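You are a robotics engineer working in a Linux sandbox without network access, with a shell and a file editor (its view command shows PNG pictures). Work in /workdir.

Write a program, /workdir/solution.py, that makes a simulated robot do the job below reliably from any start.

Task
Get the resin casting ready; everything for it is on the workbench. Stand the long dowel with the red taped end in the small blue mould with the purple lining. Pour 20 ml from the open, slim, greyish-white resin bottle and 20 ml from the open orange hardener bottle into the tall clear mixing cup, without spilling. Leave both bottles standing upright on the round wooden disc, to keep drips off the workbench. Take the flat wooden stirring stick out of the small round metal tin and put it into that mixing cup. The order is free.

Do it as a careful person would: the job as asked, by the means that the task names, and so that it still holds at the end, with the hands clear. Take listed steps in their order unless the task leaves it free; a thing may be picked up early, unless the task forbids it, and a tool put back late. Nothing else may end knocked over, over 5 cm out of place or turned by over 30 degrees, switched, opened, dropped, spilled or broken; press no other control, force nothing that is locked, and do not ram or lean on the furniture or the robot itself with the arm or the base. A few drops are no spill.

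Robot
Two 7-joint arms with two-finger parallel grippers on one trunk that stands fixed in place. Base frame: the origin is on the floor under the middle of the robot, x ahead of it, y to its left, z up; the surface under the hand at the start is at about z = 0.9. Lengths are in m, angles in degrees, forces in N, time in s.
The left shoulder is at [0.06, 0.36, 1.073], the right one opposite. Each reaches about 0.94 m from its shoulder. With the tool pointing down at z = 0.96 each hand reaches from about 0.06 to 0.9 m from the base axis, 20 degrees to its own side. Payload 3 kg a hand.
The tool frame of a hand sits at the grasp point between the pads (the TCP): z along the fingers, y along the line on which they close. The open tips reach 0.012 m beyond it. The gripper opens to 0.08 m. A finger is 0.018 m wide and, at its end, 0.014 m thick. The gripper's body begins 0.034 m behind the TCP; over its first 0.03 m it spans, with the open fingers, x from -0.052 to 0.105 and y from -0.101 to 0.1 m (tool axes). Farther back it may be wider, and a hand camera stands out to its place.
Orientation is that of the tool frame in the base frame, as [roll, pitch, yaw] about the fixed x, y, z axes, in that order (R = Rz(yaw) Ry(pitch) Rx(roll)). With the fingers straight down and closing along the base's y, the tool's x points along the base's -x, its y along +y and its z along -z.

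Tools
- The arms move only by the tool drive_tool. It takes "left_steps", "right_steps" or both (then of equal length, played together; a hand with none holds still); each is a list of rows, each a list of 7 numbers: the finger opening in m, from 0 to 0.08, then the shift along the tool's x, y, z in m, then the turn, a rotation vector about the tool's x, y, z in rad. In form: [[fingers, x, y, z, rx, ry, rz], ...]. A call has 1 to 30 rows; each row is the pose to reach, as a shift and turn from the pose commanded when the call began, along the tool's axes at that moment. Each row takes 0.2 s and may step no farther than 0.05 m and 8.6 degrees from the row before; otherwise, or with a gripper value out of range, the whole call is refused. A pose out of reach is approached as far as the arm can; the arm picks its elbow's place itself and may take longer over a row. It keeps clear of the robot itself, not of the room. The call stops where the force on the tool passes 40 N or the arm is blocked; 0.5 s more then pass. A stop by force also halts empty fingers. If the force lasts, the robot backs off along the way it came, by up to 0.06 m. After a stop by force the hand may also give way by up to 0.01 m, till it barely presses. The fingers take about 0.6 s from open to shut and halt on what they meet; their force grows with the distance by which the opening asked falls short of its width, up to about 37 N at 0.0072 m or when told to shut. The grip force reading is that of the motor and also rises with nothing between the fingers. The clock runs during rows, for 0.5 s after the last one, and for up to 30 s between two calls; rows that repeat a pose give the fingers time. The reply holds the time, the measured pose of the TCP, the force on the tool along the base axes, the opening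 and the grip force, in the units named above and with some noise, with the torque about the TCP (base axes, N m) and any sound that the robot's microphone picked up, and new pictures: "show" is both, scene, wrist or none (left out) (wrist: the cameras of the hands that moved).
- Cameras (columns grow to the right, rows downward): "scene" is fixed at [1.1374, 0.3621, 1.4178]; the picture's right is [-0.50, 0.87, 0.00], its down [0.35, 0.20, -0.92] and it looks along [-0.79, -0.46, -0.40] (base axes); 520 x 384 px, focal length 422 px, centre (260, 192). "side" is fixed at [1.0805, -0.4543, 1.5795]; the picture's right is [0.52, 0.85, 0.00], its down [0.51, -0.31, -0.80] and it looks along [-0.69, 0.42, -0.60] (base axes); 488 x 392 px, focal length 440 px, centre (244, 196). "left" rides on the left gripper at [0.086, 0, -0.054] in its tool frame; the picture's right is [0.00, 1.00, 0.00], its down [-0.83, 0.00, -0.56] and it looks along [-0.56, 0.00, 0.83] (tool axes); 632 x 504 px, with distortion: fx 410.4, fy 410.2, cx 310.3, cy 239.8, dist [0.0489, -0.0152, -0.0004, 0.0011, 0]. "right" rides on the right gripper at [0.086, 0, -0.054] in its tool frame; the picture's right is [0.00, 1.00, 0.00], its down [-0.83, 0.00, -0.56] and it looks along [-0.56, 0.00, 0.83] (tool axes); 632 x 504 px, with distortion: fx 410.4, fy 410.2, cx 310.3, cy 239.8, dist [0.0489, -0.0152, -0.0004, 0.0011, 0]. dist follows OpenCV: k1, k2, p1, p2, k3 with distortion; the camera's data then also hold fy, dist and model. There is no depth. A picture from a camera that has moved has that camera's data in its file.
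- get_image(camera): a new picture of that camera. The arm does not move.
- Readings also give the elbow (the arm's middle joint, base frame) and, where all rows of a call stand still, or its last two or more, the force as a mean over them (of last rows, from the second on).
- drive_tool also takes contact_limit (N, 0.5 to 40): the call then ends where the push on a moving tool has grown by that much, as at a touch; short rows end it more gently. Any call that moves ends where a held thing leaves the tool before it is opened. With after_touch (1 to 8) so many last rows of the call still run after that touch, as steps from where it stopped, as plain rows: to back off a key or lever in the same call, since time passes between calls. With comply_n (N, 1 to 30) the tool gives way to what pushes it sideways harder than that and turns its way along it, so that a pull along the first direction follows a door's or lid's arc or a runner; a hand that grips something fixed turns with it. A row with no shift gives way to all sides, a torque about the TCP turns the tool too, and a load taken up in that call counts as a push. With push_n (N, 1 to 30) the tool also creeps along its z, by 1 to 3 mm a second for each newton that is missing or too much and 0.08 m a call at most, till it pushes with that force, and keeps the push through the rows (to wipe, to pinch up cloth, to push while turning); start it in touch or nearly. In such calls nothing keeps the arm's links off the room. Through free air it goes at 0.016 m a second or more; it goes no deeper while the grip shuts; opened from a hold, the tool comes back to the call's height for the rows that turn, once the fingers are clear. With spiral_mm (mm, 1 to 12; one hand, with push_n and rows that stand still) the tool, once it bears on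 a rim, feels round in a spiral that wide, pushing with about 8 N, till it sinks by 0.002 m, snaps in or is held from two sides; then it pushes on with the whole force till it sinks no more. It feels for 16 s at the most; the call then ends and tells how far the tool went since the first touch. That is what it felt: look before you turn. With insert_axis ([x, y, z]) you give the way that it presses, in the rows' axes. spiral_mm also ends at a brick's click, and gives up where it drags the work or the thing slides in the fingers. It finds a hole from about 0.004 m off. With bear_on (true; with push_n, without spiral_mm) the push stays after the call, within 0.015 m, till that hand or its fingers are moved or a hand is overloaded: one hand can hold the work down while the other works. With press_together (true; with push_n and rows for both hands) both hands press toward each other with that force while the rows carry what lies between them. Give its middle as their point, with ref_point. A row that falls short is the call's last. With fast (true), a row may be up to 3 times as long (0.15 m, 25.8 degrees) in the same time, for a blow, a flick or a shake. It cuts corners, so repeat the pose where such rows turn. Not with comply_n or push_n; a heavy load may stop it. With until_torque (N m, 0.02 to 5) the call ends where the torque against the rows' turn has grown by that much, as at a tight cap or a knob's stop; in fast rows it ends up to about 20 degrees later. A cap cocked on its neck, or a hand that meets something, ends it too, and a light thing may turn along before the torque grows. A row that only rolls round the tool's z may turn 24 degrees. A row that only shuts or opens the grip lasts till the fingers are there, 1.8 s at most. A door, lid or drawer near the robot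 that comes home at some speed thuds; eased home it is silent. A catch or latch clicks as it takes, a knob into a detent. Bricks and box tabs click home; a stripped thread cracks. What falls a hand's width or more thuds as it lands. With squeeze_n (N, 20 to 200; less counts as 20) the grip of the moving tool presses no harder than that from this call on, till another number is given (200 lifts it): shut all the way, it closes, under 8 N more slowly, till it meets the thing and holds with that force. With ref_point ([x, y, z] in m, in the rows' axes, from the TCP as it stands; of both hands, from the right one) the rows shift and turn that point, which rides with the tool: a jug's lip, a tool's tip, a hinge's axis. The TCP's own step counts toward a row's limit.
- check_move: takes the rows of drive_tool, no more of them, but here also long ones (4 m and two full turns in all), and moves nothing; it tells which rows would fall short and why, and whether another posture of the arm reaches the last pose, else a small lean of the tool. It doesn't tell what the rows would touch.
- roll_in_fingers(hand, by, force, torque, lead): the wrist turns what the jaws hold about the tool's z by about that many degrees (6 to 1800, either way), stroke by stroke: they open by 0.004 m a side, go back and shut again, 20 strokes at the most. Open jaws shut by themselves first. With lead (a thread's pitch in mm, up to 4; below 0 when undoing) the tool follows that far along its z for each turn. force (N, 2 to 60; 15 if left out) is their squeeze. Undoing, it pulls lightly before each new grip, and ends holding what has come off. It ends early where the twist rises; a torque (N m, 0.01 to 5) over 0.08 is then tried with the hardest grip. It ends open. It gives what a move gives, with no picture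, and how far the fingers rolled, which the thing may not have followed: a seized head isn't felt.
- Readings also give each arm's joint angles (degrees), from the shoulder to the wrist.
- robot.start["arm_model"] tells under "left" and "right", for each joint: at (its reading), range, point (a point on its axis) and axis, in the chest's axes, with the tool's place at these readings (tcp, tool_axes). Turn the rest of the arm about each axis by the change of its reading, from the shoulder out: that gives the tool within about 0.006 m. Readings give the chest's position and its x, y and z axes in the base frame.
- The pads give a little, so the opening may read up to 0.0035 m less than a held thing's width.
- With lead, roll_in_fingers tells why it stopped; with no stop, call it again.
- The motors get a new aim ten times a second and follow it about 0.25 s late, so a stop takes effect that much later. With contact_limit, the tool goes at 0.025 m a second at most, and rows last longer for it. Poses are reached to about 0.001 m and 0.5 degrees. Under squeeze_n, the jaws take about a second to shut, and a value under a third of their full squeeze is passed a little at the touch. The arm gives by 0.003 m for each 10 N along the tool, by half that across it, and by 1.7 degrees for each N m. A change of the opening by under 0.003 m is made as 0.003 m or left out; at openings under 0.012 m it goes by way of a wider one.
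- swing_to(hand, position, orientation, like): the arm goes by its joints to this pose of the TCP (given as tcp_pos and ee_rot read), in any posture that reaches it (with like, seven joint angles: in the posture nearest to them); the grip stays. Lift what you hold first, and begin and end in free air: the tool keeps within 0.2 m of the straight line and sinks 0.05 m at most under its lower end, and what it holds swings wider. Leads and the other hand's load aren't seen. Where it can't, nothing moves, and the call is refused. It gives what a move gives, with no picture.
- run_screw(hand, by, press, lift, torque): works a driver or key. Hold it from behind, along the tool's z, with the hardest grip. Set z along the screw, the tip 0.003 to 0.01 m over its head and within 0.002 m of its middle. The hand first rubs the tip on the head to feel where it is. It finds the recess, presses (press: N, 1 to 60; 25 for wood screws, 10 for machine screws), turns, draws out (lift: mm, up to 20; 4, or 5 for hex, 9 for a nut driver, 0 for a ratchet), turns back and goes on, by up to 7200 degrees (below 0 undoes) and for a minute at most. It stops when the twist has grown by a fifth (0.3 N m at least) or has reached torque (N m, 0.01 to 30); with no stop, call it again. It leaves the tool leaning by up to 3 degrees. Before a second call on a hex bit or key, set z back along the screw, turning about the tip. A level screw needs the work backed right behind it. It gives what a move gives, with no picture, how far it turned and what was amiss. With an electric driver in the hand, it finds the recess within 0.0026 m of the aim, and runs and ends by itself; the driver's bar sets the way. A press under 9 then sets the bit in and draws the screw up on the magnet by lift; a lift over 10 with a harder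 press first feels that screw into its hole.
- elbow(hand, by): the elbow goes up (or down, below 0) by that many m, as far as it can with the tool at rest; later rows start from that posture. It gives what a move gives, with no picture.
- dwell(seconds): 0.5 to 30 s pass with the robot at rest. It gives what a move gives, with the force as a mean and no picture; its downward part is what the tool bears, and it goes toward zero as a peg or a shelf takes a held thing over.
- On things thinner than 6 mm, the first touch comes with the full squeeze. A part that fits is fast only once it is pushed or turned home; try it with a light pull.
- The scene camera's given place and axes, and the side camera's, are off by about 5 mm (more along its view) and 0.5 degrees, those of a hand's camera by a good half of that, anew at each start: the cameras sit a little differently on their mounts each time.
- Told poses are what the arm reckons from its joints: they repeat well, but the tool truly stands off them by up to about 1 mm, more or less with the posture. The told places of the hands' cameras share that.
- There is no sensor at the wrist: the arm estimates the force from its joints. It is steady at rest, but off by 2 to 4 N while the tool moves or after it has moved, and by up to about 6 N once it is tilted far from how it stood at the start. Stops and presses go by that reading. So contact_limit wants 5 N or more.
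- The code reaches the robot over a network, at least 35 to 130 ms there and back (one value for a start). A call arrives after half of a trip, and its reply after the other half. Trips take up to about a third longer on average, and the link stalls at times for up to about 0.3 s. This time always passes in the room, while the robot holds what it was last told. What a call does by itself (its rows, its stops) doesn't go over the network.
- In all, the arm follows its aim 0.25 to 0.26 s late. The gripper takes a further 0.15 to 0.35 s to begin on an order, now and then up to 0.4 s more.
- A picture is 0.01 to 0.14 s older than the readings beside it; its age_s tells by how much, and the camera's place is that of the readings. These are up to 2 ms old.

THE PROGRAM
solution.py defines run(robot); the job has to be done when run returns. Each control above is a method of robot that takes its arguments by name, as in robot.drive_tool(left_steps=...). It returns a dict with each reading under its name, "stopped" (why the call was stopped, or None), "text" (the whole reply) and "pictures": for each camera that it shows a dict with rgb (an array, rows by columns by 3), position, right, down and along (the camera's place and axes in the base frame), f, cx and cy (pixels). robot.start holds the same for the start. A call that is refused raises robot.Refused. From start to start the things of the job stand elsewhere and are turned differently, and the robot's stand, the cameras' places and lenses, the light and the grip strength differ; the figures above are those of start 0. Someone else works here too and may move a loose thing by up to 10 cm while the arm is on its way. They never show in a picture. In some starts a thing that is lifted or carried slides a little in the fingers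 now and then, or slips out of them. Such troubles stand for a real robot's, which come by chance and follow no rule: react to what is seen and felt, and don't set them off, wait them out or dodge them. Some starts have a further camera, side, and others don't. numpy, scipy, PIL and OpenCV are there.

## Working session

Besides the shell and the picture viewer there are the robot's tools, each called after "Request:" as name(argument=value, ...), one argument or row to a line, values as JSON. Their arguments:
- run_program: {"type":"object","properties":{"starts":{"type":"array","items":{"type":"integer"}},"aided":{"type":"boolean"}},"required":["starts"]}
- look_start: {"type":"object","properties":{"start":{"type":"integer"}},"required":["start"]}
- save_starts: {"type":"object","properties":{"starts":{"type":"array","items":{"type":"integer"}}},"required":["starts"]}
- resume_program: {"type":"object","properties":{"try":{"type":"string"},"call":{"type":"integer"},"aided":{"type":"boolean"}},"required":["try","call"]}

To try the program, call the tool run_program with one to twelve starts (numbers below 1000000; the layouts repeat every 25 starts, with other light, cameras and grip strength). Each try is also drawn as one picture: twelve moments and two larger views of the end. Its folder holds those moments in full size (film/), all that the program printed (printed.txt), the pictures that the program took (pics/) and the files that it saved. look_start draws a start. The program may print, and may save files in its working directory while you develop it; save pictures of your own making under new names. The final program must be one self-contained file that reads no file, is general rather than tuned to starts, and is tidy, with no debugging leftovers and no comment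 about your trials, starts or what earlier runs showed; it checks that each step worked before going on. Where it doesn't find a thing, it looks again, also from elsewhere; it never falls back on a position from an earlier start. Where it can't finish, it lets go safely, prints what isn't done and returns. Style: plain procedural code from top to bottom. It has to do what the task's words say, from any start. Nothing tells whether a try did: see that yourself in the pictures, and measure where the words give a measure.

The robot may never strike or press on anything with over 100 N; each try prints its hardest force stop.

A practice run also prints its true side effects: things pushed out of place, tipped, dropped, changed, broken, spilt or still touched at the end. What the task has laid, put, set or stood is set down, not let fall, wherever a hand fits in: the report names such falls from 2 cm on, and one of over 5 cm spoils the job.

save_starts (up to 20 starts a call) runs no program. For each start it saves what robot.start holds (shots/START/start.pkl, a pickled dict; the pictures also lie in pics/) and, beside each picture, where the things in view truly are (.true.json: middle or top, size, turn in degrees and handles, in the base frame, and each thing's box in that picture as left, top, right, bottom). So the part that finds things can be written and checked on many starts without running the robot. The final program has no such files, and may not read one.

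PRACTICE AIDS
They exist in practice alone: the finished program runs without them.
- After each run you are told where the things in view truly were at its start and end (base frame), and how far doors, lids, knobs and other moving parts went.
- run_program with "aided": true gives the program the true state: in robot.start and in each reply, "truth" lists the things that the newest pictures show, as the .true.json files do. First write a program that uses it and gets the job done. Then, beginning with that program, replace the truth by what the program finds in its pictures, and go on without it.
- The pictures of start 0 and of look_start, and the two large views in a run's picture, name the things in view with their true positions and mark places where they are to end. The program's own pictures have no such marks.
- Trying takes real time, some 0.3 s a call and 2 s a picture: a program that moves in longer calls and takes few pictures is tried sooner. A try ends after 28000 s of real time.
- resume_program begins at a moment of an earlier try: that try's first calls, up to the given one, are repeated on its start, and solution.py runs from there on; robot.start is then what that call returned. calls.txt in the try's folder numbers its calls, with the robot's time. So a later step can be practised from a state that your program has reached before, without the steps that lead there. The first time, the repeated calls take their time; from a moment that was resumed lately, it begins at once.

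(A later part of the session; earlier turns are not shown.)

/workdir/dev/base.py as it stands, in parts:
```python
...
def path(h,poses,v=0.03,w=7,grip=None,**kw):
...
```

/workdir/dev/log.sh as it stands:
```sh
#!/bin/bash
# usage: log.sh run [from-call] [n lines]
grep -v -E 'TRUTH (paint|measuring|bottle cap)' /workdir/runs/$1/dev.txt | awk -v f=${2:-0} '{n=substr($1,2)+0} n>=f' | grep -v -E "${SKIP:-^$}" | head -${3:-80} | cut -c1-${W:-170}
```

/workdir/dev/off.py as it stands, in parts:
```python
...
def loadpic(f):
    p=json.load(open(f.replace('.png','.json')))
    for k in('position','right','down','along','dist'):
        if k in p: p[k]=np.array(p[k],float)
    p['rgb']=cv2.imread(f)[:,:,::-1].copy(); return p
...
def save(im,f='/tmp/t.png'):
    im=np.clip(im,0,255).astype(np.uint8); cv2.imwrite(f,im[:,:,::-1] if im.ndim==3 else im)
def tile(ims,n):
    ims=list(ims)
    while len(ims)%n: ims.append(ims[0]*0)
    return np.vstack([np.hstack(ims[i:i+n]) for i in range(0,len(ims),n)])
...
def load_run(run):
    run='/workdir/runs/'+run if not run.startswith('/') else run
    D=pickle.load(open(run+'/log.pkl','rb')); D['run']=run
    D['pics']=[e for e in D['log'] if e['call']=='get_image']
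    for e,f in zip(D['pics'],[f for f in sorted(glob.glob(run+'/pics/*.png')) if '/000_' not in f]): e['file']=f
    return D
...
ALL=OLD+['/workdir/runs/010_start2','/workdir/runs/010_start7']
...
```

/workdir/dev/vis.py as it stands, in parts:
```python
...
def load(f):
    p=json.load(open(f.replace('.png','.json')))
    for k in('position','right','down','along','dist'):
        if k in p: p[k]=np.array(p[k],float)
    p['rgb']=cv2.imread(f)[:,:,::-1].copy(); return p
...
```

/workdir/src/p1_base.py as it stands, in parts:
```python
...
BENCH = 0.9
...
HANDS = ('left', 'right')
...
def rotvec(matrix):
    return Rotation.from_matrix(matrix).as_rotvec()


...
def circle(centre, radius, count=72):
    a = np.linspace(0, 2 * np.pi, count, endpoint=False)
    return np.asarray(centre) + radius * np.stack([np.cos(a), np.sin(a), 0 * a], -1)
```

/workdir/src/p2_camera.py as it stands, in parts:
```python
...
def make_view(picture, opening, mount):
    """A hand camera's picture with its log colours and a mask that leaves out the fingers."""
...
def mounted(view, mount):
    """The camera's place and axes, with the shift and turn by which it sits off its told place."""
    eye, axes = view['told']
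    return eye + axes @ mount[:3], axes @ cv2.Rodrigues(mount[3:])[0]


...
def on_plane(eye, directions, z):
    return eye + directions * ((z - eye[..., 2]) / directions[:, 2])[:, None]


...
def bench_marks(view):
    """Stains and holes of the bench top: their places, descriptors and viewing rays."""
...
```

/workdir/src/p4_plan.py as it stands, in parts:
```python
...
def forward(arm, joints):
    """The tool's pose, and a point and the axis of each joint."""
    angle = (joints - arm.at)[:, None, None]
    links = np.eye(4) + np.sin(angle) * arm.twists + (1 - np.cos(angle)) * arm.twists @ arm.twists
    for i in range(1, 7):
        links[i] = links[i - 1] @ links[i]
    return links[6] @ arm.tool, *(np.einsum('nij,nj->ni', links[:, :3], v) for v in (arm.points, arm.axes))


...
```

```bash
cd /workdir; grep calib runs/012_*/dev.txt | cut -c6-120; SKIP='calib|TRUTH|locate|on disc|in cup|hold|level|dip|cup 1|cup 0' dev/log.sh 012_start36 190 30
```

```text
012_start25/dev.txt:[25 32s] calib 1229 762 0.00069 [ 0.7  2.2  2.7 -0.7  3.4  5.3]
012_start26/dev.txt:[24 31s] calib 1375 951 0.00049 [ 0.2  2.1  1.8 -5.3 -0.3  0.2]
012_start26/dev.txt:[45 63s] calib 1900 1242 0.00064 [ 1.3  1.3  1.8 -2.1 -3.4 -0.7]
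012_start27/dev.txt:[24 33s] calib 968 506 0.00092 [-2.4 -1.   3.6 -1.1 -1.8  5.5]
012_start27/dev.txt:[45 70s] calib 1521 668 0.00127 [-2.4 -1.2  0.7  1.2  3.  -2.7]
012_start28/dev.txt:[23 32s] calib 1155 565 0.00104 [ 0.9 -1.6  1.5 -4.9  2.2 -7.4]
012_start28/dev.txt:[44 65s] calib 1772 847 0.00107 [-0.   1.2 -1.9  2.3  3.4  0.2]
012_start29/dev.txt:[24 32s] calib 1399 931 0.00056 [ 3.7  0.8  0.2 -1.2 -0.3  1.1]
012_start30/dev.txt:[23 30s] calib 1232 790 0.00058 [ 0.7 -1.6 -2.9 -0.7  2.5 -5.8]
012_start30/dev.txt:[44 64s] calib 1545 757 0.00111 [-1.3  0.8  2.7 -0.8  2.9  1.8]
012_start31/dev.txt:[23 31s] calib 1348 929 0.00064 [-1.2 -1.4  0.7 -2.9  5.5  1.7]
012_start31/dev.txt:[44 64s] calib 2062 1180 0.00079 [-0.9  0.7  4.6  0.9 -0.6 -2.1]
012_start32/dev.txt:[24 35s] calib 1371 926 0.00058 [ 0.  -1.2 -3.   0.6  1.3  5.5]
012_start32/dev.txt:[45 70s] calib 2088 1206 0.00081 [-2.2 -0.2  0.1 -1.   4.5 -1.9]
012_start33/dev.txt:[23 34s] calib 1315 819 0.00078 [ 3.8 -1.   2.3  0.8 -1.1 -0.5]
012_start33/dev.txt:[44 68s] calib 1200 610 0.00096 [ 5.2 -0.3 -1.9  0.6 -2.1  1.7]
012_start34/dev.txt:[24 34s] calib 1470 944 0.00076 [ 4.7  1.9  0.4 -1.7  0.4  6. ]
012_start35/dev.txt:[24 32s] calib 1345 863 0.00061 [ 0.7  3.   2.5 -0.4 -3.   0.9]
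012_start35/dev.txt:[45 65s] calib 1705 198 0.003 [ 2.9 -3.9  1.6 -9.3 -5.2  8.4]
012_start36/dev.txt:[24 34s] calib 1287 849 0.00059 [  0.8  -2.6 -10.9  -2.8  -0.4   5.3]
012_start36/dev.txt:[45 67s] calib 1406 625 0.00118 [ 0.5 -1.1 -3.1  2.7  2.9  1.5]
[207 422s] dowel in mould 0.02 [-157.7  111.5 -101.9] elev 79/0 az 146/-176.0
[207 422s] stick 0.74 [ 0.3 -2.4  2.4] elev 57/63 az 88/85.0
[207 422s] takes 18 [(0.76, ('left', (-16, 90)))] direct 5
[207 422s] choose take the stick 5 [(0.54, ('left', (-32, 270)))]
[210 443s] near tin 0.48 [-1.  1.  0.] [0. 1.]
[212 447s] gap 0.0013
[214 452s] choose put the stick into the cup 7 [(0.55, 15)]
[218 464s] touch left False [ 0.653  -0.1832  1.0172] short 0.0015
[267 542s] dowel in mould -0.01 [-150.8  117.9 -103.3] elev 79/0 az 150/-176.0
[267 542s] dowel 0.74 [-0.5 -0.9  0.1] elev 0/0 az 4/-176.0
[267 542s] takes 157 [(0.67, ('right', (85, 13, 0)))] direct 7
[267 542s] choose take the dowel 7 [(0.61, ('right', (145, 26, 0)))]
[270 568s] near dowel 1.0 0.0
[271 571s] STOPPED stopped in row 6 (right hand): the force on the tool passed its limit at 40 N (the readings are from after the stop); the commanded pose is now the me
[271 571s] Setback in standing the dowel in the mould: the right arm stopped: stopped in row 6 (right hand): the force on the tool passed its limit at 40 N (the readings 
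[317 644s] dowel in mould -0.05 [ 100.2  144.5 -181.8] elev 65/0 az -119/-176.0
[317 644s] dowel 0.71 [-0.5 -1.   0.7] elev 0/0 az 4/-176.0
[317 644s] takes 151 [(0.67, ('right', (85, 13, 0)))] direct 8
[317 644s] choose take the dowel 8 [(0.56, ('right', (100, 13, 0)))]
[320 676s] near dowel 1.0 -0.0010000000000000009
[322 680s] gap 0.0053
[324 685s] choose put the dowel into the mould 8 [(0.56, -45)]
[325 690s] choose look at the mould 44 [(0.93, (135, 80))]
[330 701s] watch mould [0.398 0.054 0.9  ] 0.83 [ 1. -0.]
[330 701s] in hand 0.45 slid 0.0017 error [-1.2 -0.7 -2.4] elev 70/69 az -45/135.0 [ 0.6 -0.7 -1.3] elev 68/69 az -45/135.0
[381 785s] dowel in mould 0.03 [13.6 -9.  -5.3] elev 45/50 az -51/135.0
[381 785s] Setback in standing the dowel in the mould: the dowel is not to be found
[425 862s] dowel in mould 0.02 [  2.1 -63.6 -16.9] elev 65/50 az -108/135.0
[425 862s] Setback in standing the dowel in the mould: the dowel is not to be found
[469 937s] dowel in mould 0.13 [ -7.6 -61.6 -17.5] elev 72/50 az -106/135.0
```

```bash
cd /workdir; python3 - <<'E'
exec(open('dev/off.py').read())
F=[f for f in sorted(glob.glob('runs/012_start33/pics/*.png')) if '/000_' not in f]
ims=[loadpic(F[i])['rgb'] for i in (20,41,42,63)]
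save(tile(ims,2))
E
```

```text
(no output)
```

View /tmp/t.png

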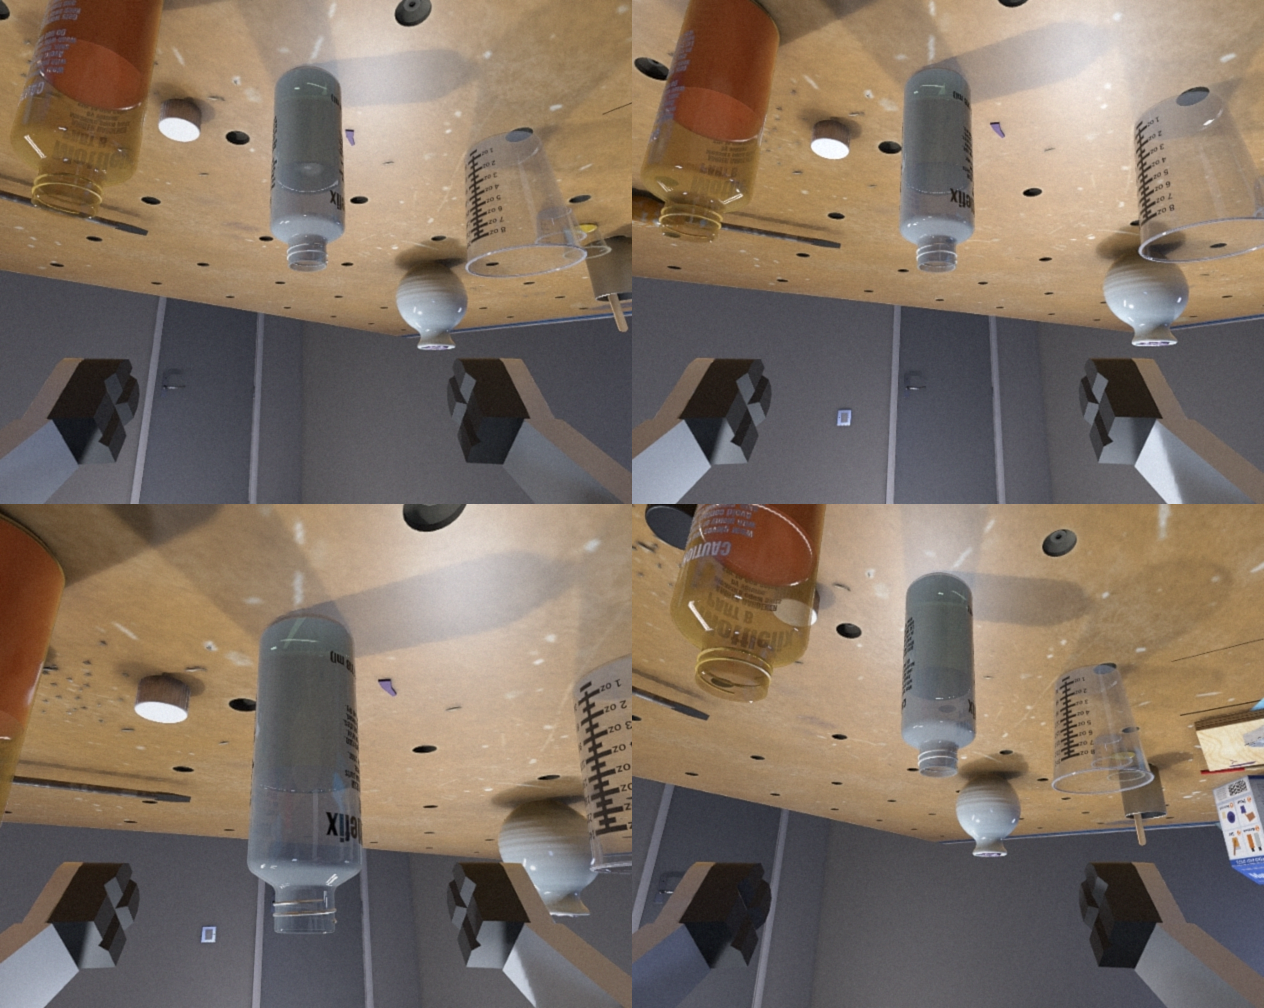

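```bash
cd /workdir; cat > /tmp/a.py <<'E'
exec(open('dev/off.py').read())
def raw(run,hand):
    n=8 if int(os.path.basename(run)[:3])<12 else 10
    return [make_view(loadpic(f),0.08,np.zeros(6)) for f in sorted(f for f in glob.glob(run+f'/pics/*_{hand}.png') if '000_' not in f)[:n]]
def pairs_of(views):
    marks = [bench_marks(view) for view in views]
    pairs = []
    for i, a in enumerate(marks):
        for j, b in enumerate(marks[:i]):
            if a is not None and b is not None:
                near = np.linalg.norm(a[0][:, None] - b[0][None], axis=-1) < 0.025
                pairs += [(i, j, a[2][m[0].queryIdx], b[2][m[0].trainIdx],a[0][m[0].queryIdx])
                          for m in cv2.BFMatcher().knnMatch(a[1], b[1], 1, mask=near.astype(np.uint8))
                          if m and m[0].distance < 200]
    return pairs
R={}
for run in sorted(glob.glob('/workdir/runs/012_*'))+ALL:
    for h in HANDS:
        V=raw(run,h)
        if len(V)<8: continue
        R[os.path.basename(run),h]=([{'told':v['told']} for v in V],pairs_of(V))
pickle.dump(R,open('/tmp/pairs.pkl','wb'))
E
time python3 /tmp/a.py; cat > /tmp/b.py <<'E'
exec(open('dev/off.py').read())
R=pickle.load(open('/tmp/pairs.pkl','rb'))
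spread = np.repeat([0.003, 0.005], 3)
def solve(views,pairs,scales=(0.003,0.0007)):
    first, second, rays_first, rays_second,_ = (np.array(column) for column in zip(*pairs))
    def misfit(x):
        eyes, axes = (np.array(column) for column in zip(*[mounted(view, x) for view in views]))
        a = on_plane(eyes[first], np.einsum('nij,nj->ni', axes[first], rays_first), BENCH)
        b = on_plane(eyes[second], np.einsum('nij,nj->ni', axes[second], rays_second), BENCH)
        return np.r_[(a - b)[:, :2].ravel(), 0.0005 * x / spread]
    x = np.zeros(6)
    for scale in scales: x = least_squares(misfit, x, loss='cauchy', f_scale=scale, x_scale=spread).x
    r = np.linalg.norm(misfit(x)[:-6].reshape(-1, 2), axis=1)
    return x,r
def thin(pairs,k=8):
    c=Counter(); out=[]
    for i in np.random.default_rng(0).permutation(len(pairs)):
        p=pairs[i]; key=tuple((p[4][:2]//0.04).astype(int)); c[key]+=1
        if c[key]<=k: out.append(p)
    return out
if __name__=='__main__':
  for key,(V,P) in R.items():
    x,r=solve(V,P); x2,r2=solve(V,thin(P))
    print(key,len(r),(r<.001).mean().round(2),(x*1000).round(1),'|',len(r2),(r2<.001).mean().round(2),(x2*1000).round(1))
E
python3 /tmp/b.py
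```

```text
('012_start25', 'left') 1229 0.62 [ 0.7  2.2  2.7 -0.7  3.4  5.3] | 634 0.56 [ 0.6  2.   2.8 -0.8  3.6  5.2]
('012_start25', 'right') 1818 0.58 [ 1.9  0.4 -2.5 -0.3 -3.1 -2.3] | 859 0.55 [ 2.   0.4 -2.5 -0.2 -3.1 -2.4]
('012_start26', 'left') 1375 0.69 [ 0.2  2.1  1.8 -5.3 -0.3  0.2] | 689 0.65 [ 0.2  2.1  1.8 -5.3 -0.3  0.1]
('012_start26', 'right') 1900 0.65 [ 1.3  1.3  1.8 -2.1 -3.4 -0.7] | 924 0.58 [ 1.3  1.4  1.9 -1.9 -3.3 -0.7]
('012_start27', 'left') 968 0.52 [-2.4 -1.   3.6 -1.1 -1.8  5.5] | 505 0.48 [-2.3 -0.7  3.8 -0.2 -2.   5.7]
('012_start27', 'right') 1521 0.44 [-2.4 -1.2  0.7  1.2  3.  -2.7] | 805 0.4 [-2.2 -1.4  0.8  1.1  2.6 -2.7]
('012_start28', 'left') 1155 0.49 [ 0.9 -1.6  1.5 -4.9  2.2 -7.4] | 564 0.47 [ 1.1 -1.6  1.5 -4.8  1.7 -7.3]
('012_start28', 'right') 1772 0.48 [-0.   1.2 -1.9  2.3  3.4  0.2] | 928 0.46 [-0.   1.2 -1.9  2.3  3.5  0.2]
('012_start29', 'left') 1399 0.67 [ 3.7  0.8  0.2 -1.2 -0.3  1.1] | 767 0.66 [ 3.9  0.7  0.2 -1.4 -0.7  1.1]
('012_start29', 'right') 1876 0.42 [ 2.6  4.1 -2.6  3.3 -2.5  5.4] | 832 0.41 [ 2.4  4.2 -2.5  3.7 -2.2  5.4]
('012_start30', 'left') 1232 0.64 [ 0.7 -1.6 -2.9 -0.7  2.5 -5.8] | 642 0.61 [ 0.8 -1.6 -2.9 -0.7  2.4 -5.8]
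('012_start30', 'right') 1545 0.49 [-1.3  0.8  2.7 -0.8  2.9  1.8] | 773 0.46 [-1.2  0.9  2.7 -0.5  2.6  2. ]
('012_start31', 'left') 1348 0.69 [-1.2 -1.4  0.7 -2.9  5.5  1.7] | 715 0.62 [-1.2 -1.5  0.8 -3.   5.5  1.7]
('012_start31', 'right') 2062 0.57 [-0.9  0.7  4.6  0.9 -0.6 -2.1] | 957 0.54 [-0.9  0.8  4.7  1.  -0.6 -2. ]
('012_start32', 'left') 1371 0.68 [ 0.  -1.2 -3.   0.6  1.3  5.5] | 782 0.65 [ 0.  -1.  -2.9  1.   1.2  5.6]
('012_start32', 'right') 2088 0.58 [-2.2 -0.2  0.1 -1.   4.5 -1.9] | 888 0.5 [-1.8  0.7  0.3  0.9  3.8 -2. ]
('012_start33', 'left') 1315 0.62 [ 3.8 -1.   2.3  0.8 -1.1 -0.5] | 752 0.6 [ 3.7 -1.1  2.4  0.8 -0.9 -0.5]
('012_start33', 'right') 1200 0.51 [ 5.2 -0.3 -1.9  0.6 -2.1  1.7] | 751 0.5 [ 5.2 -0.1 -1.9  1.1 -2.   1.7]
('012_start34', 'left') 1470 0.64 [ 4.7  1.9  0.4 -1.7  0.4  6. ] | 761 0.62 [ 4.7  1.6  0.4 -2.2  0.5  6. ]
('012_start34', 'right') 1990 0.58 [-0.4  0.6  1.2 -3.3  1.2 -3.9] | 915 0.54 [-0.4  0.6  1.2 -3.2  1.1 -3.9]
('012_start35', 'left') 1345 0.64 [ 0.7  3.   2.5 -0.4 -3.   0.9] | 735 0.59 [ 0.7  2.9  2.5 -0.5 -3.   0.9]
('012_start35', 'right') 1705 0.12 [ 2.9 -3.9  1.6 -9.3 -5.2  8.4] | 791 0.15 [ 2.2  0.9  1.6  0.7 -3.6  8.2]
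('012_start36', 'left') 1287 0.66 [  0.8  -2.6 -10.9  -2.8  -0.4   5.3] | 675 0.63 [  0.7  -2.8 -10.7  -2.9  -0.3   5.4]
('012_start36', 'right') 1406 0.44 [ 0.5 -1.1 -3.1  2.7  2.9  1.5] | 797 0.42 [-0.  -1.1 -3.   2.8  4.2  1.4]
('010_start2', 'left') 946 0.59 [ 1.1 -0.4 -0.8 -4.1 -5.8 -0.4] | 542 0.57 [ 1.3 -0.5 -0.7 -4.1 -6.5 -0.4]
('010_start2', 'right') 1307 0.67 [ 3.3 -2.3 -0.6 -5.6  2.4  5.5] | 695 0.61 [ 3.2 -2.5 -0.5 -5.9  2.5  5.5]
('010_start7', 'left') 889 0.66 [ 2.2  1.   0.5  2.2 -0.1  0.7] | 592 0.65 [ 2.4  1.1  0.5  2.3 -0.4  0.7]
('010_start7', 'right') 1371 0.7 [ 0.9 -3.9 -6.2 -0.9 -0.9  8.5] | 740 0.62 [ 0.9 -4.  -6.  -1.  -0.8  8.6]
real	2m15.045s
user	2m6.494s
sys	0m20.884s
```

```bash
cd /workdir; cat > /tmp/c.py <<'E'
src=open('/tmp/b.py').read().split("if __name__")[0]; exec(src)
for key in [('012_start35','right'),('012_start29','right'),('012_start27','right')]:
    V,P=R[key]; x,r=solve(V,P)
    I=np.array([p[0] for p in P]); J=np.array([p[1] for p in P]); print(key)
    for i in range(10): print(i,' '.join(f'{np.median(r[m])*1000:4.1f}/{m.sum():<3}' if (m:=((I==i)&(J==j))|((I==j)&(J==i))).sum()>3 else '   -    ' for j in range(10)))
V=[loadpic(f)['rgb'] for f in sorted(f for f in glob.glob('runs/012_start35/pics/*_right.png') if '000_' not in f)[:10]]
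save(tile([cv2.resize(v,None,fx=.55,fy=.55,interpolation=cv2.INTER_AREA) for v in V],5))
print([json.load(open(f)).get('age_s') for f in sorted(glob.glob('runs/012_start35/pics/*_right.json'))])
E
python3 /tmp/c.py
```

```text
('012_start35', 'right')
0    -      1.5/77   5.0/54     -      9.1/14     -      2.9/27   4.9/61   1.7/22   2.6/33 
1  1.5/77     -      6.0/87   2.7/25   3.7/26   5.4/7    3.2/7    5.3/58   4.3/61   2.2/49 
2  5.0/54   6.0/87     -      2.1/53   3.6/60   3.1/21   1.9/28   4.0/42   3.8/55  14.5/31 
3    -      2.7/25   2.1/53     -      2.0/52   2.6/26   2.3/15   2.7/17   2.2/33   3.1/16 
4  9.1/14   3.7/26   3.6/60   2.0/52     -      1.5/64   4.7/49   3.5/51   1.5/43   3.1/22 
5    -      5.4/7    3.1/21   2.6/26   1.5/64     -      1.8/67   1.9/53   1.9/19   2.3/16 
6  2.9/27   3.2/7    1.9/28   2.3/15   4.7/49   1.8/67     -      3.2/95   1.4/37   1.0/19 
7  4.9/61   5.3/58   4.0/42   2.7/17   3.5/51   1.9/53   3.2/95     -      2.7/53   3.4/26 
8  1.7/22   4.3/61   3.8/55   2.2/33   1.5/43   1.9/19   1.4/37   2.7/53     -      2.2/34 
9  2.6/33   2.2/49  14.5/31   3.1/16   3.1/22   2.3/16   1.0/19   3.4/26   2.2/34     -    
('012_start29', 'right')
0    -      0.6/89   1.0/70   7.7/8    1.6/21     -      4.8/23   4.4/74   5.7/24   0.9/36 
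1  0.6/89     -      0.7/91  10.5/33   3.6/44   1.3/11   4.8/12   1.3/49   5.1/83   0.7/46 
2  1.0/70   0.7/91     -      8.0/58   1.7/66   0.6/27   0.7/34   0.6/42   4.9/64   0.6/43 
3  7.7/8   10.5/33   8.0/58     -      1.1/48   0.9/36   0.6/16   0.9/20   8.8/43   0.7/21 
4  1.6/21   3.6/44   1.7/66   1.1/48     -      0.6/56   0.5/43   1.0/34   5.5/55   1.8/25 
5    -      1.3/11   0.6/27   0.9/36   0.6/56     -      0.7/63   1.0/59   1.1/22   2.1/10 
6  4.8/23   4.8/12   0.7/34   0.6/16   0.5/43   0.7/63     -      3.7/112  1.4/26   0.5/10 
7  4.4/74   1.3/49   0.6/42   0.9/20   1.0/34   1.0/59   3.7/112    -      3.1/49   1.9/42 
8  5.7/24   5.1/83   4.9/64   8.8/43   5.5/55   1.1/22   1.4/26   3.1/49     -      1.7/38 
9  0.9/36   0.7/46   0.6/43   0.7/21   1.8/25   2.1/10   0.5/10   1.9/42   1.7/38     -    
('012_start27', 'right')
0    -      2.2/80   2.9/36     -      0.8/14     -      4.6/29   3.8/67   6.7/11   6.1/27 
1  2.2/80     -      5.5/50   1.1/19  13.4/21   1.2/8   10.8/15   3.2/50   2.7/57   1.3/43 
2  2.9/36   5.5/50     -      1.1/54   1.0/67   0.9/29   0.6/27   0.6/36   1.1/58   0.9/28 
3    -      1.1/19   1.1/54     -      1.2/52   0.8/26   0.8/9    1.3/9    1.4/32   0.8/20 
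4  0.8/14  13.4/21   1.0/67   1.2/52     -      0.5/49   1.0/33   0.8/26   2.2/33   0.7/15 
5    -      1.2/8    0.9/29   0.8/26   0.5/49     -      1.6/65   1.2/42   0.7/29   0.5/15 
6  4.6/29  10.8/15   0.6/27   0.8/9    1.0/33   1.6/65     -      4.8/85   1.0/36   0.7/12 
7  3.8/67   3.2/50   0.6/36   1.3/9    0.8/26   1.2/42   4.8/85     -      3.8/57   1.0/25 
8  6.7/11   2.7/57   1.1/58   1.4/32   2.2/33   0.7/29   1.0/36   3.8/57     -      1.3/25 
9  6.1/27   1.3/43   0.9/28   0.8/20   0.7/15   0.5/15   0.7/12   1.0/25   1.3/25     -    
[0.118, 0.125, 0.108, 0.129, 0.109, 0.126, 0.107, 0.1, 0.13, 0.123, 0.126]
```

View /tmp/t.png

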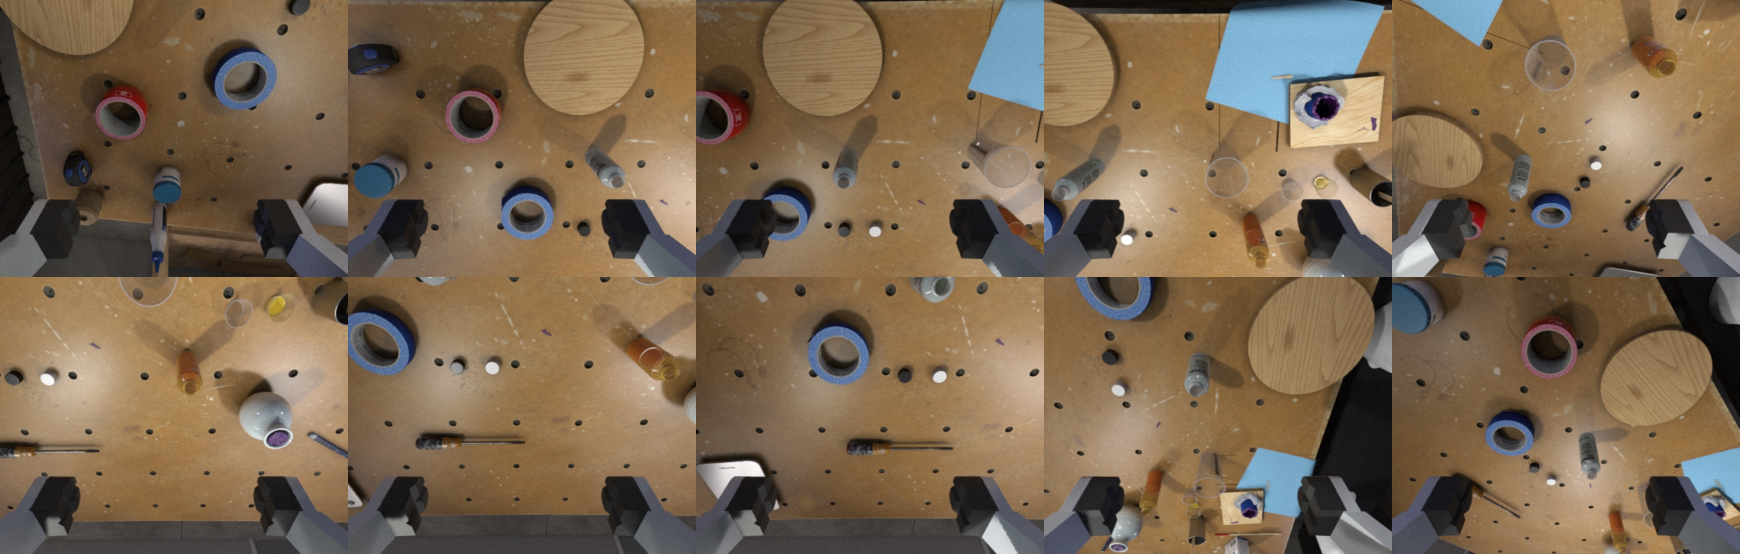

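```bash
cd /workdir; cat > /tmp/c.py <<'E'
src=open('/tmp/b.py').read().split("if __name__")[0].replace("def solve(views,pairs,scales=(0.003,0.0007)):","def solve(views,pairs,scales=(0.003,0.0007),x0=np.zeros(6)):").replace("x = np.zeros(6)\n","x = x0\n"); exec(src)
rng=np.random.default_rng(1)
for key in [('012_start35','right'),('012_start29','right'),('012_start27','right')]:
    V,P=R[key]; P=thin(P,6); print(key)
    for k in range(6):
        t=time.time(); x,r=solve(V,P,(0.0015,0.0007),rng.normal(size=6)*spread*(k>0)); print(len(r),(r<.001).mean().round(2),np.log1p((r/.0007)**2).mean().round(3),(x*1000).round(1),round(time.time()-t,2))
E
python3 /tmp/c.py; python3 - <<'E'
import json,glob
for f in sorted(glob.glob('/workdir/runs/012_start35/pics/*_right.json'))[:3]: print({k:v for k,v in json.load(open(f)).items() if k not in ('right','down','along')})
for s in (25,26,27,28,29,30,31,32,33,34,35,36): print(s,[json.load(open(sorted(glob.glob(f'/workdir/runs/012_start{s}/pics/*_{h}.json'))[2]))['age_s'] for h in ('left','right')],end=' ')
E
grep -A12 -n "^2[5-9] " runs/012_start35/calls.txt | head -24
```

```text
('012_start35', 'right')
666 0.14 3.519 [ 1.9  1.1  1.6  1.  -3.   8.1] 0.07
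666 0.14 3.519 [ 1.9  1.1  1.6  1.  -3.   8.1] 0.08
666 0.14 3.519 [ 1.9  1.1  1.6  1.  -3.   8.1] 0.08
666 0.14 3.519 [ 1.9  1.1  1.6  1.  -3.   8.1] 0.07
666 0.14 3.519 [ 1.9  1.1  1.6  1.  -3.   8.1] 0.08
666 0.14 3.519 [ 1.9  1.1  1.6  1.  -3.   8.1] 0.08
('012_start29', 'right')
692 0.42 2.99 [ 2.4  4.3 -2.5  3.8 -2.2  5.4] 0.05
692 0.42 2.99 [ 2.4  4.3 -2.5  3.8 -2.2  5.4] 0.05
692 0.42 2.99 [ 2.4  4.3 -2.5  3.8 -2.2  5.4] 0.06
692 0.42 2.99 [ 2.4  4.3 -2.5  3.8 -2.2  5.4] 0.05
692 0.42 2.99 [ 2.4  4.3 -2.5  3.8 -2.2  5.4] 0.05
692 0.42 2.99 [ 2.4  4.3 -2.5  3.8 -2.2  5.4] 0.05
('012_start27', 'right')
685 0.4 2.956 [-2.2 -1.3  0.8  1.2  2.8 -2.7] 0.05
685 0.4 2.956 [-2.2 -1.3  0.8  1.2  2.8 -2.7] 0.06
685 0.4 2.956 [-2.2 -1.3  0.8  1.2  2.8 -2.7] 0.05
685 0.4 2.956 [-2.2 -1.3  0.8  1.2  2.8 -2.7] 0.05
685 0.4 2.956 [-2.2 -1.3  0.8  1.2  2.8 -2.7] 0.05
685 0.4 2.956 [-2.2 -1.3  0.8  1.2  2.8 -2.7] 0.06
{'position': [0.3818, -0.2659, 1.3067], 'f': 410.4, 'cx': 310.3, 'cy': 239.8, 'fy': 410.2, 'dist': [0.0489, -0.0152, -0.0004, 0.0011, 0], 'model': 'radial', 'age_s': 0.118}
{'position': [0.4854, -0.3655, 1.3349], 'f': 410.4, 'cx': 310.3, 'cy': 239.8, 'fy': 410.2, 'dist': [0.0489, -0.0152, -0.0004, 0.0011, 0], 'model': 'radial', 'age_s': 0.125}
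{'position': [0.3575, -0.52, 1.3604], 'f': 410.4, 'cx': 310.3, 'cy': 239.8, 'fy': 410.2, 'dist': [0.0489, -0.0152, -0.0004, 0.0011, 0], 'model': 'radial', 'age_s': 0.108}
25 [0.025, 0.049] 26 [0.037, 0.021] 27 [0.038, 0.025] 28 [0.117, 0.139] 29 [0.093, 0.087] 30 [0.044, 0.039] 31 [0.105, 0.102] 32 [0.039, 0.039] 33 [0.099, 0.094] 34 [0.019, 0.046] 35 [0.114, 0.108] 36 [0.031, 0.051] 25:25 40.6 s drive_tool
26:26 40.7 s get_image
27:27 43.7 s drive_tool
28:28 43.8 s get_image
29:29 45.6 s drive_tool
30-30 45.6 s get_image
31-31 47.6 s drive_tool
32-32 47.6 s get_image
33-33 50.5 s drive_tool
34-34 50.5 s get_image
35-35 53.1 s drive_tool
36-36 53.2 s get_image
37-37 55.1 s drive_tool
38-38 55.2 s get_image
39-39 57.1 s drive_tool
40-40 57.2 s get_image
41-41 60.4 s drive_tool
```

```bash
cd /workdir; cat > /tmp/c.py <<'E'
src=open('/tmp/b.py').read().split("if __name__")[0]; exec(src)
def solve2(views,pairs,mode):
    first, second, ra, rb,_ = (np.array(column) for column in zip(*pairs))
    n={'f':3,'view':60}[mode]
    def misfit(x):
        per=x[6:].reshape(-1,6) if mode=='view' else np.zeros((10,6))
        eyes, axes = (np.array(column) for column in zip(*[mounted(view, x[:6]+p) for view,p in zip(views,per)]))
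        def fix(r): return r*[1+x[6],1+x[7],1]*np.c_[1+x[8]*(r[:,:2]**2).sum(1,keepdims=True).repeat(2,1),np.ones(len(r))] if mode=='f' else r
        a = on_plane(eyes[first], np.einsum('nij,nj->ni', axes[first], fix(ra)), BENCH)
        b = on_plane(eyes[second], np.einsum('nij,nj->ni', axes[second], fix(rb)), BENCH)
        return np.r_[(a - b)[:, :2].ravel(), 0.0005 * x[:6] / spread, 0.0005*x[6:]/(0.02 if mode=='f' else 0.002)]
    x=np.zeros(6+n)
    for scale in (0.003,0.0007): x = least_squares(misfit, x, loss='cauchy', f_scale=scale, x_scale=0.003).x
    return x,np.linalg.norm(misfit(x)[:-6-n].reshape(-1, 2), axis=1)
for key in [('012_start35','right'),('012_start35','left'),('012_start29','right'),('012_start28','right')]:
    V,P=R[key]; P=thin(P,8); print(key)
    x,r=solve2(V,P,'f'); print((r<.001).mean().round(2),(x*1000).round(1))
    x,r=solve2(V,P,'view'); print((r<.001).mean().round(2),(x[:6]*1000).round(1))
    if key[0][-2:]=='35' and key[1]=='right': print((x[6:].reshape(-1,6)*1000).round(1))
for f in sorted(glob.glob('/workdir/runs/012_start35/pics/*_right.json'))[1:]: print(json.load(open(f))['position'],np.round(json.load(open(f))['along'],3))
E
python3 /tmp/c.py
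```

```text
('012_start35', 'right')
0.15 [  2.1  -1.7  -3.2  -4.6  -3.3   8.4  -8.6 -11.6  -0.4]
1.0 [-67.4  90.9 401.3  -0.    0.    0. ]
[[ 146.2 -319.9  -30.9    0.     0.     0. ]
 [ 217.9    0.5   96.    -0.     0.    -0. ]
 [  18.2    0.3   95.7   -0.     0.     0. ]
 [-201.5   18.4  101.9   -0.     0.     0. ]
 [  -0.6   -0.1  183.7    0.    -0.    -0. ]
 [-250.7 -273.3    0.9    0.     0.     0. ]
 [ -51.6 -292.7  -13.5   -0.    -0.     0. ]
 [ 146.9 -273.7   -0.5   -0.     0.     0. ]
 [  -0.  -195.6   50.7   -0.     0.    -0. ]
 [  91.    -0.8  185.8    0.     0.    -0. ]]
('012_start35', 'left')
0.6 [ 0.5  3.2  1.7 -0.1 -2.5  1.  -1.3 -0.4 -2.5]
1.0 [ 64.   90.5 497.9  -0.   -0.    0. ]
('012_start29', 'right')
0.41 [ 2.5  2.9 -4.4  1.3 -2.3  5.5 -3.1 -4.9 -1.1]
1.0 [ 14.   13.8 355.   -0.    0.   -0. ]
('012_start28', 'right')
0.46 [ 0.   1.4 -2.2  2.8  3.3  0.1 -0.5 -0.1 -1.4]
1.0 [-64.2  91.5 399.6   0.   -0.   -0. ]
[0.4854, -0.3655, 1.3349] [ 0.099 -0.553 -0.827]
[0.3575, -0.52, 1.3604] [ 0.244 -0.001 -0.97 ]
[0.3572, -0.3199, 1.3595] [ 0.245 -0.002 -0.97 ]
[0.3377, -0.1012, 1.3611] [ 0.247  0.001 -0.969]
[0.4901, 0.0308, 1.3343] [ 0.197 -0.524 -0.828]
[0.4941, -0.0503, 1.3344] [ 0.559 -0.004 -0.829]
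[0.5136, -0.2502, 1.3337] [ 0.566 -0.    -0.824]
[0.4939, -0.4515, 1.3341] [ 0.561  0.005 -0.828]
[0.5004, -0.5358, 1.3336] [-0.     0.559 -0.829]
[0.3244, -0.6968, 1.3332] [ 0.363  0.434 -0.825]
```

```bash
cd /workdir; cat > /tmp/c.py <<'E'
src=open('/tmp/b.py').read().split("if __name__")[0]; exec(src)
def solve2(views,pairs,mode):
    first, second, ra, rb,_ = (np.array(column) for column in zip(*pairs))
    n={'lag':1,'view':20}[mode]
    step=[np.zeros(6)]
    for a,b in zip(views,views[1:]):
        d=a['told'][0]-b['told'][0]; w=rotvec(b['told'][1].T@a['told'][1]); k=max(np.linalg.norm(d)/.045,np.degrees(np.linalg.norm(w))/8)
        step.append(np.r_[b['told'][1].T@d,w]/k)
    def misfit(x):
        eyes, axes = (np.array(column) for column in zip(*[mounted(view, x[:6]+(x[6]*10*s if mode=='lag' else 0)) for view,s in zip(views,step)]))
        if mode=='view': eyes=eyes+np.c_[x[6:].reshape(-1,2),np.zeros(10)]
        a = on_plane(eyes[first], np.einsum('nij,nj->ni', axes[first], ra), BENCH)
        b = on_plane(eyes[second], np.einsum('nij,nj->ni', axes[second], rb), BENCH)
        return np.r_[(a - b)[:, :2].ravel(), 0.0005 * x[:6] / spread, 0.0005*x[6:]/(0.02 if mode=='lag' else 0.001)]
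    x=np.zeros(6+n)
    for scale in (0.003,0.0007): x = least_squares(misfit, x, loss='cauchy', f_scale=scale, x_scale=0.003).x
    return x,np.linalg.norm(misfit(x)[:-6-n].reshape(-1, 2), axis=1)
for key in [('012_start35','right'),('012_start35','left'),('012_start29','right'),('012_start28','right'),('012_start31','right')]:
    V,P=R[key]; P=thin(P,8); print(key)
    x,r=solve2(V,P,'lag'); print((r<.001).mean().round(2),(x*1000).round(1))
    x,r=solve2(V,P,'view'); print((r<.001).mean().round(2),(x[:6]*1000).round(1),(x[6:].reshape(-1,2)*1000).round(1).tolist())
E
python3 /tmp/c.py
```

```text
('012_start35', 'right')
0.15 [ 2.1  1.   1.4  0.8 -3.6  8.3 -0.7]
1.0 [  -0.7 -117.5  445.2  297.6    1.3    0.4] [[-88.4, 195.0], [71.8, 200.1], [71.3, -0.0], [90.2, -219.8], [-120.3, -210.1], [-221.7, -268.7], [-245.4, -69.8], [-222.8, 128.9], [-76.9, 63.3], [0.0, 256.9]]
('012_start35', 'left')
0.63 [ 0.8  3.1  2.4 -0.4 -3.1  0.5 -0.4]
0.96 [ -90.6 -115.5  445.5  446.8   -0.7   -0. ] [[-246.7, -272.1], [0.6, -203.2], [-0.7, -0.0], [14.6, 220.6], [-273.7, 146.0], [-295.7, 270.5], [-314.7, 67.3], [-294.6, -131.1], [-57.6, -151.9], [-0.0, -288.4]]
('012_start29', 'right')
0.41 [ 2.4  4.3 -2.5  3.8 -2.2  5.5 -0. ]
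1.0 [ 114.5 -117.3  444.2  345.     0.6    0.2] [[-237.2, 291.9], [33.9, 198.5], [33.7, 0.0], [54.5, -218.0], [-266.7, -131.5], [-257.8, -270.5], [-281.6, -67.5], [-259.3, 129.1], [-0.2, 177.6], [51.9, 300.5]]
('012_start28', 'right')
0.47 [-0.1  1.3 -2.   2.6  3.3  0.6 -0.6]
1.0 [-161.1 -119.6  444.3  425.9    1.1    0.4] [[-0.2, 60.3], [-0.7, 198.1], [1.4, 0.0], [20.3, -221.3], [-39.4, -317.7], [-294.7, -271.7], [-314.6, -69.5], [-292.7, 129.4], [-313.5, -97.0], [-193.1, 202.8]]
('012_start31', 'right')
0.54 [-1.   0.8  4.6  1.1 -0.6 -1.9 -0.2]
1.0 [  91.5 -118.1  445.4  399.4    1.     0. ] [[-251.6, 271.6], [0.1, 202.8], [-0.1, 0.0], [19.3, -219.0], [-277.1, -146.9], [-293.1, -269.9], [-317.1, -69.4], [-294.2, 131.9], [-57.0, 156.5], [-0.0, 293.0]]
```

```bash
cd /workdir; cat > /tmp/c.py <<'E'
src=open('/tmp/b.py').read().split("if __name__")[0]; exec(src)
V,P=R['012_start35','right']; x,r=solve(V,thin(P))
first, second, ra, rb,_ = (np.array(column) for column in zip(*P))
eyes, axes = (np.array(column) for column in zip(*[mounted(view, x) for view in V]))
a = on_plane(eyes[first], np.einsum('nij,nj->ni', axes[first], ra), BENCH); b = on_plane(eyes[second], np.einsum('nij,nj->ni', axes[second], rb), BENCH)
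ims=[]
for i,j in [(2,1),(3,2),(6,5),(7,6),(7,1),(5,4),(8,7),(9,1)]:
    im=np.full((400,380,3),255,np.uint8); m=(first==i)&(second==j)
    for p,q in zip(a[m],b[m]):
        u=lambda p:(int((p[1]+.75)*400),int((p[0]-.1)*450))
        if np.linalg.norm(p-q)<.008: cv2.line(im,u(p),u(p+(q-p)*15),(0,0,0)); cv2.circle(im,u(p),2,(255,0,0),-1)
    cv2.putText(im,f'{i},{j}',(5,20),0,.6,(0,0,255)); ims.append(im)
save(tile(ims,4))
E
python3 /tmp/c.py
```

```text
(no output)
```

View /tmp/t.png

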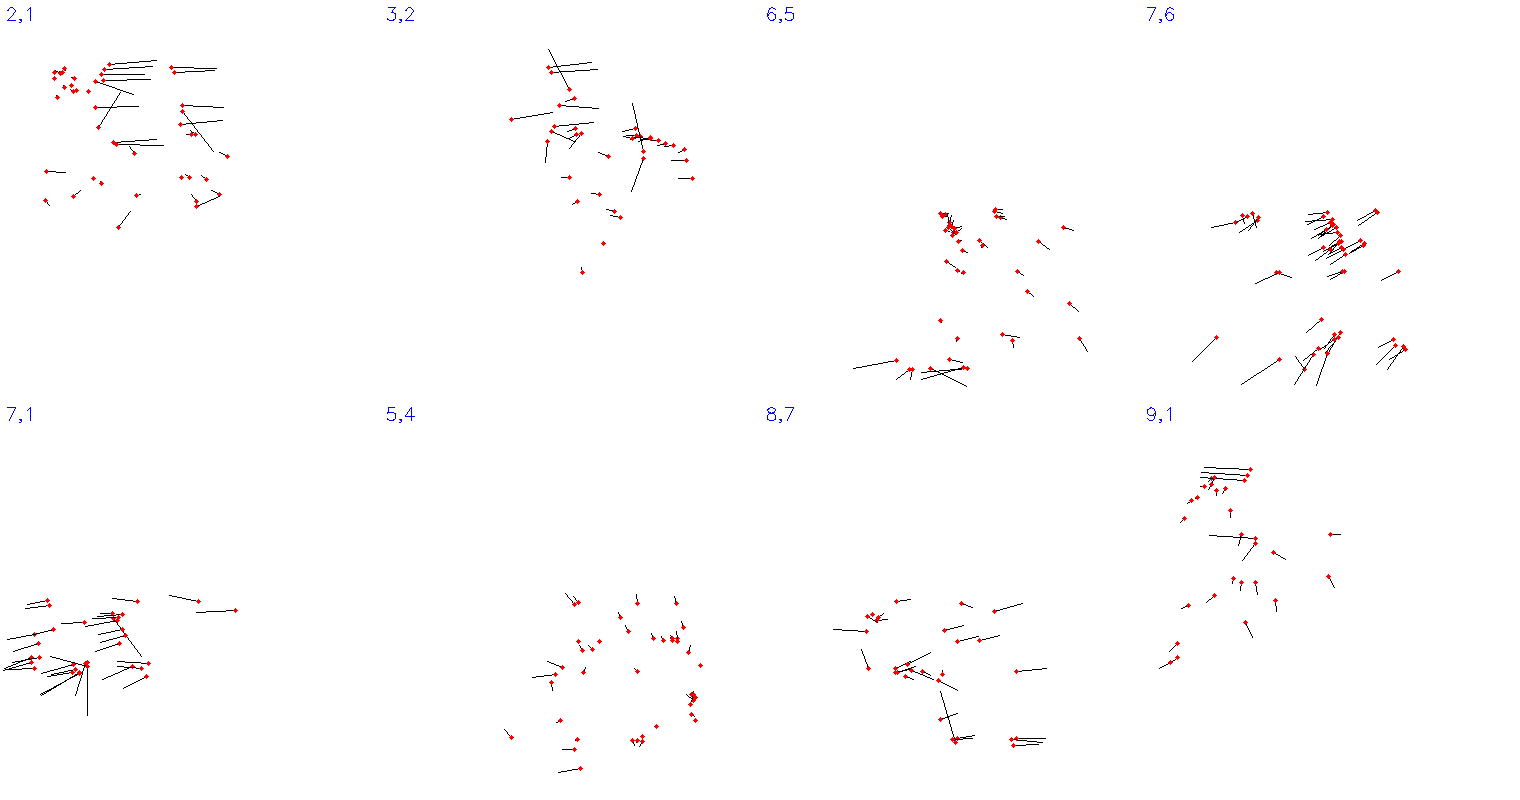

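```bash
cd /workdir; python3 - <<'E'
exec(open('dev/off.py').read())
D=load_run('012_start36')
for e in D['log']:
    if 269<=e['n']<=273 or 320<=e['n']<=322: print(e['n'],e['call'],{k[6:]:v for k,v in e['now'].items() if k.startswith('right')},e['text'])
E={e['n']:e for e in D['pics']}
save(tile([loadpic(E[n]['file'])['rgb'] for n in (270,320)],2))
E
```

```text
269 drive_tool {'tcp_pos': [0.3226, 0.2282, 0.9696], 'ee_rot': [-179.6, -25.8, 4.0], 'wrist_force': [-1.1, -2.2, 0.8], 'ft_torque': [0.15, -0.14, 0.07], 'gripper_width': 0.0198, 'finger_force': 0.0, 'joint angles': [30.2, 25.8, 44.5, 110.0, -54.7, 53.4, -78.9], 'elbow': [0.1957, -0.214, 1.3319], "joints allow a turn about the tool's z of": [200.0, -130.0]} None
270 get_image {'tcp_pos': [0.3226, 0.2282, 0.9696], 'ee_rot': [-179.6, -25.8, 4.0], 'wrist_force': [-1.1, -2.2, 0.8], 'ft_torque': [0.15, -0.14, 0.07], 'gripper_width': 0.0198, 'finger_force': 0.0, 'joint angles': [30.2, 25.8, 44.5, 110.0, -54.7, 53.4, -78.9], 'elbow': [0.1957, -0.214, 1.3319], "joints allow a turn about the tool's z of": [200.0, -130.0]} None
271 drive_tool {'tcp_pos': [0.3478, 0.2296, 0.9156], 'ee_rot': [-179.9, -26.2, 4.1], 'wrist_force': [-1.5, -3.1, 3.0], 'ft_torque': [0.15, 0.04, 0.16], 'gripper_width': 0.0198, 'finger_force': 0.2, 'joint angles': [32.3, 32.4, 39.8, 108.1, -61.3, 50.4, -75.8], 'elbow': [0.2199, -0.1961, 1.3059], "joints allow a turn about the tool's z of": [200.0, -130.0]} clock: 570.6
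left_tcp_pos: [0.3799, 0.5501, 1.33]
left_ee_rot: [179.8, 0.1, 180.0]
left_wrist_force: [-0.8, 0.6, -0.1]
left_ft_torque: [-0.04, -0.15, 0.15]
left_gripper_width: 0.0801
left_finger_force: 0.0
left_joint angles: [-19.0, -29.3, -7.8, 109.0, -3.9, 99.9, -26.5]
left_elbow: [-0.0219, 0.3431, 1.3888]
right_tcp_pos: [0.3478, 0.2296, 0.9156]
right_ee_rot: [-179.9, -26.2, 4.1]
right_wrist_force: [-1.5, -3.1, 3.0]
right_ft_torque: [0.15, 0.04, 0.16]
right_gripper_width: 0.0198
right_finger_force: 0.2
right_joint angles: [32.3, 32.4, 39.8, 108.1, -61.3, 50.4, -75.8]
right_elbow: [0.2199, -0.1961, 1.3059]
right joints allow a turn about the tool's z of: [200.0, -130.0]
chest position: [-0.0002, -0.0001, 1.0731]
chest axes: [[1.0, 0.0, 0.0], [0.0, 1.0, 0.0], [0.0, 0.0, 1.0]]
stops so far: 1, the hardest at 40 N
stopped in row 6 (right hand): the force on the tool passed its limit at 40 N (the readings are from after the stop); the commanded pose is now the measured one
272 drive_tool {'tcp_pos': [0.3478, 0.2297, 0.9156], 'ee_rot': [-179.8, -26.2, 4.1], 'wrist_force': [-1.4, -2.3, 2.5], 'mean force': [-1.35, -2.42, 2.61], 'ft_torque': [0.18, 0.04, 0.16], 'gripper_width': 0.0198, 'finger_force': 0.1, 'joint angles': [32.3, 32.4, 39.8, 108.1, -61.3, 50.4, -75.8], 'elbow': [0.2199, -0.1961, 1.3059]} None
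273 drive_tool {'tcp_pos': [0.3479, 0.2297, 0.9157], 'ee_rot': [-179.8, -26.2, 4.1], 'wrist_force': [-1.1, -3.0, 2.4], 'mean force': [-1.02, -2.67, 2.42], 'ft_torque': [0.25, -0.01, 0.19], 'gripper_width': 0.0396, 'finger_force': 0.1, 'joint angles': [32.3, 32.4, 39.8, 108.1, -61.3, 50.4, -75.8], 'elbow': [0.2199, -0.1961, 1.3059], "joints allow a turn about the tool's z of": [200.0, -130.0]} None
320 get_image {'tcp_pos': [0.2907, 0.2271, 0.9732], 'ee_rot': [-179.7, -12.8, 3.7], 'wrist_force': [0.3, -2.8, 1.1], 'ft_torque': [0.31, 0.12, -0.01], 'gripper_width': 0.0205, 'finger_force': 0.1, 'joint angles': [32.1, 23.7, 42.5, 109.8, -35.5, 52.5, -90.2], 'elbow': [0.1849, -0.216, 1.3379], "joints allow a turn about the tool's z of": [220.0, -130.0]} None
321 drive_tool {'tcp_pos': [0.3056, 0.226, 0.9145], 'ee_rot': [179.8, -12.9, 4.1], 'wrist_force': [0.1, -2.7, 1.6], 'ft_torque': [0.31, -0.04, -0.06], 'gripper_width': 0.0205, 'finger_force': 0.1, 'joint angles': [34.1, 29.8, 38.4, 109.9, -41.6, 48.1, -87.3], 'elbow': [0.208, -0.1978, 1.3149], "joints allow a turn about the tool's z of": [220.0, -130.0]} None
322 drive_tool {'tcp_pos': [0.3056, 0.226, 0.9145], 'ee_rot': [179.8, -12.9, 4.1], 'wrist_force': [0.4, -2.2, 1.2], 'mean force': [0.44, -2.25, 1.26], 'ft_torque': [0.24, -0.05, -0.12], 'gripper_width': 0.0053, 'finger_force': 35.9, 'joint angles': [34.1, 29.8, 38.4, 109.9, -41.6, 48.1, -87.3], 'elbow': [0.208, -0.1978, 1.3149], "joints allow a turn about the tool's z of": [220.0, -130.0]} None
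```

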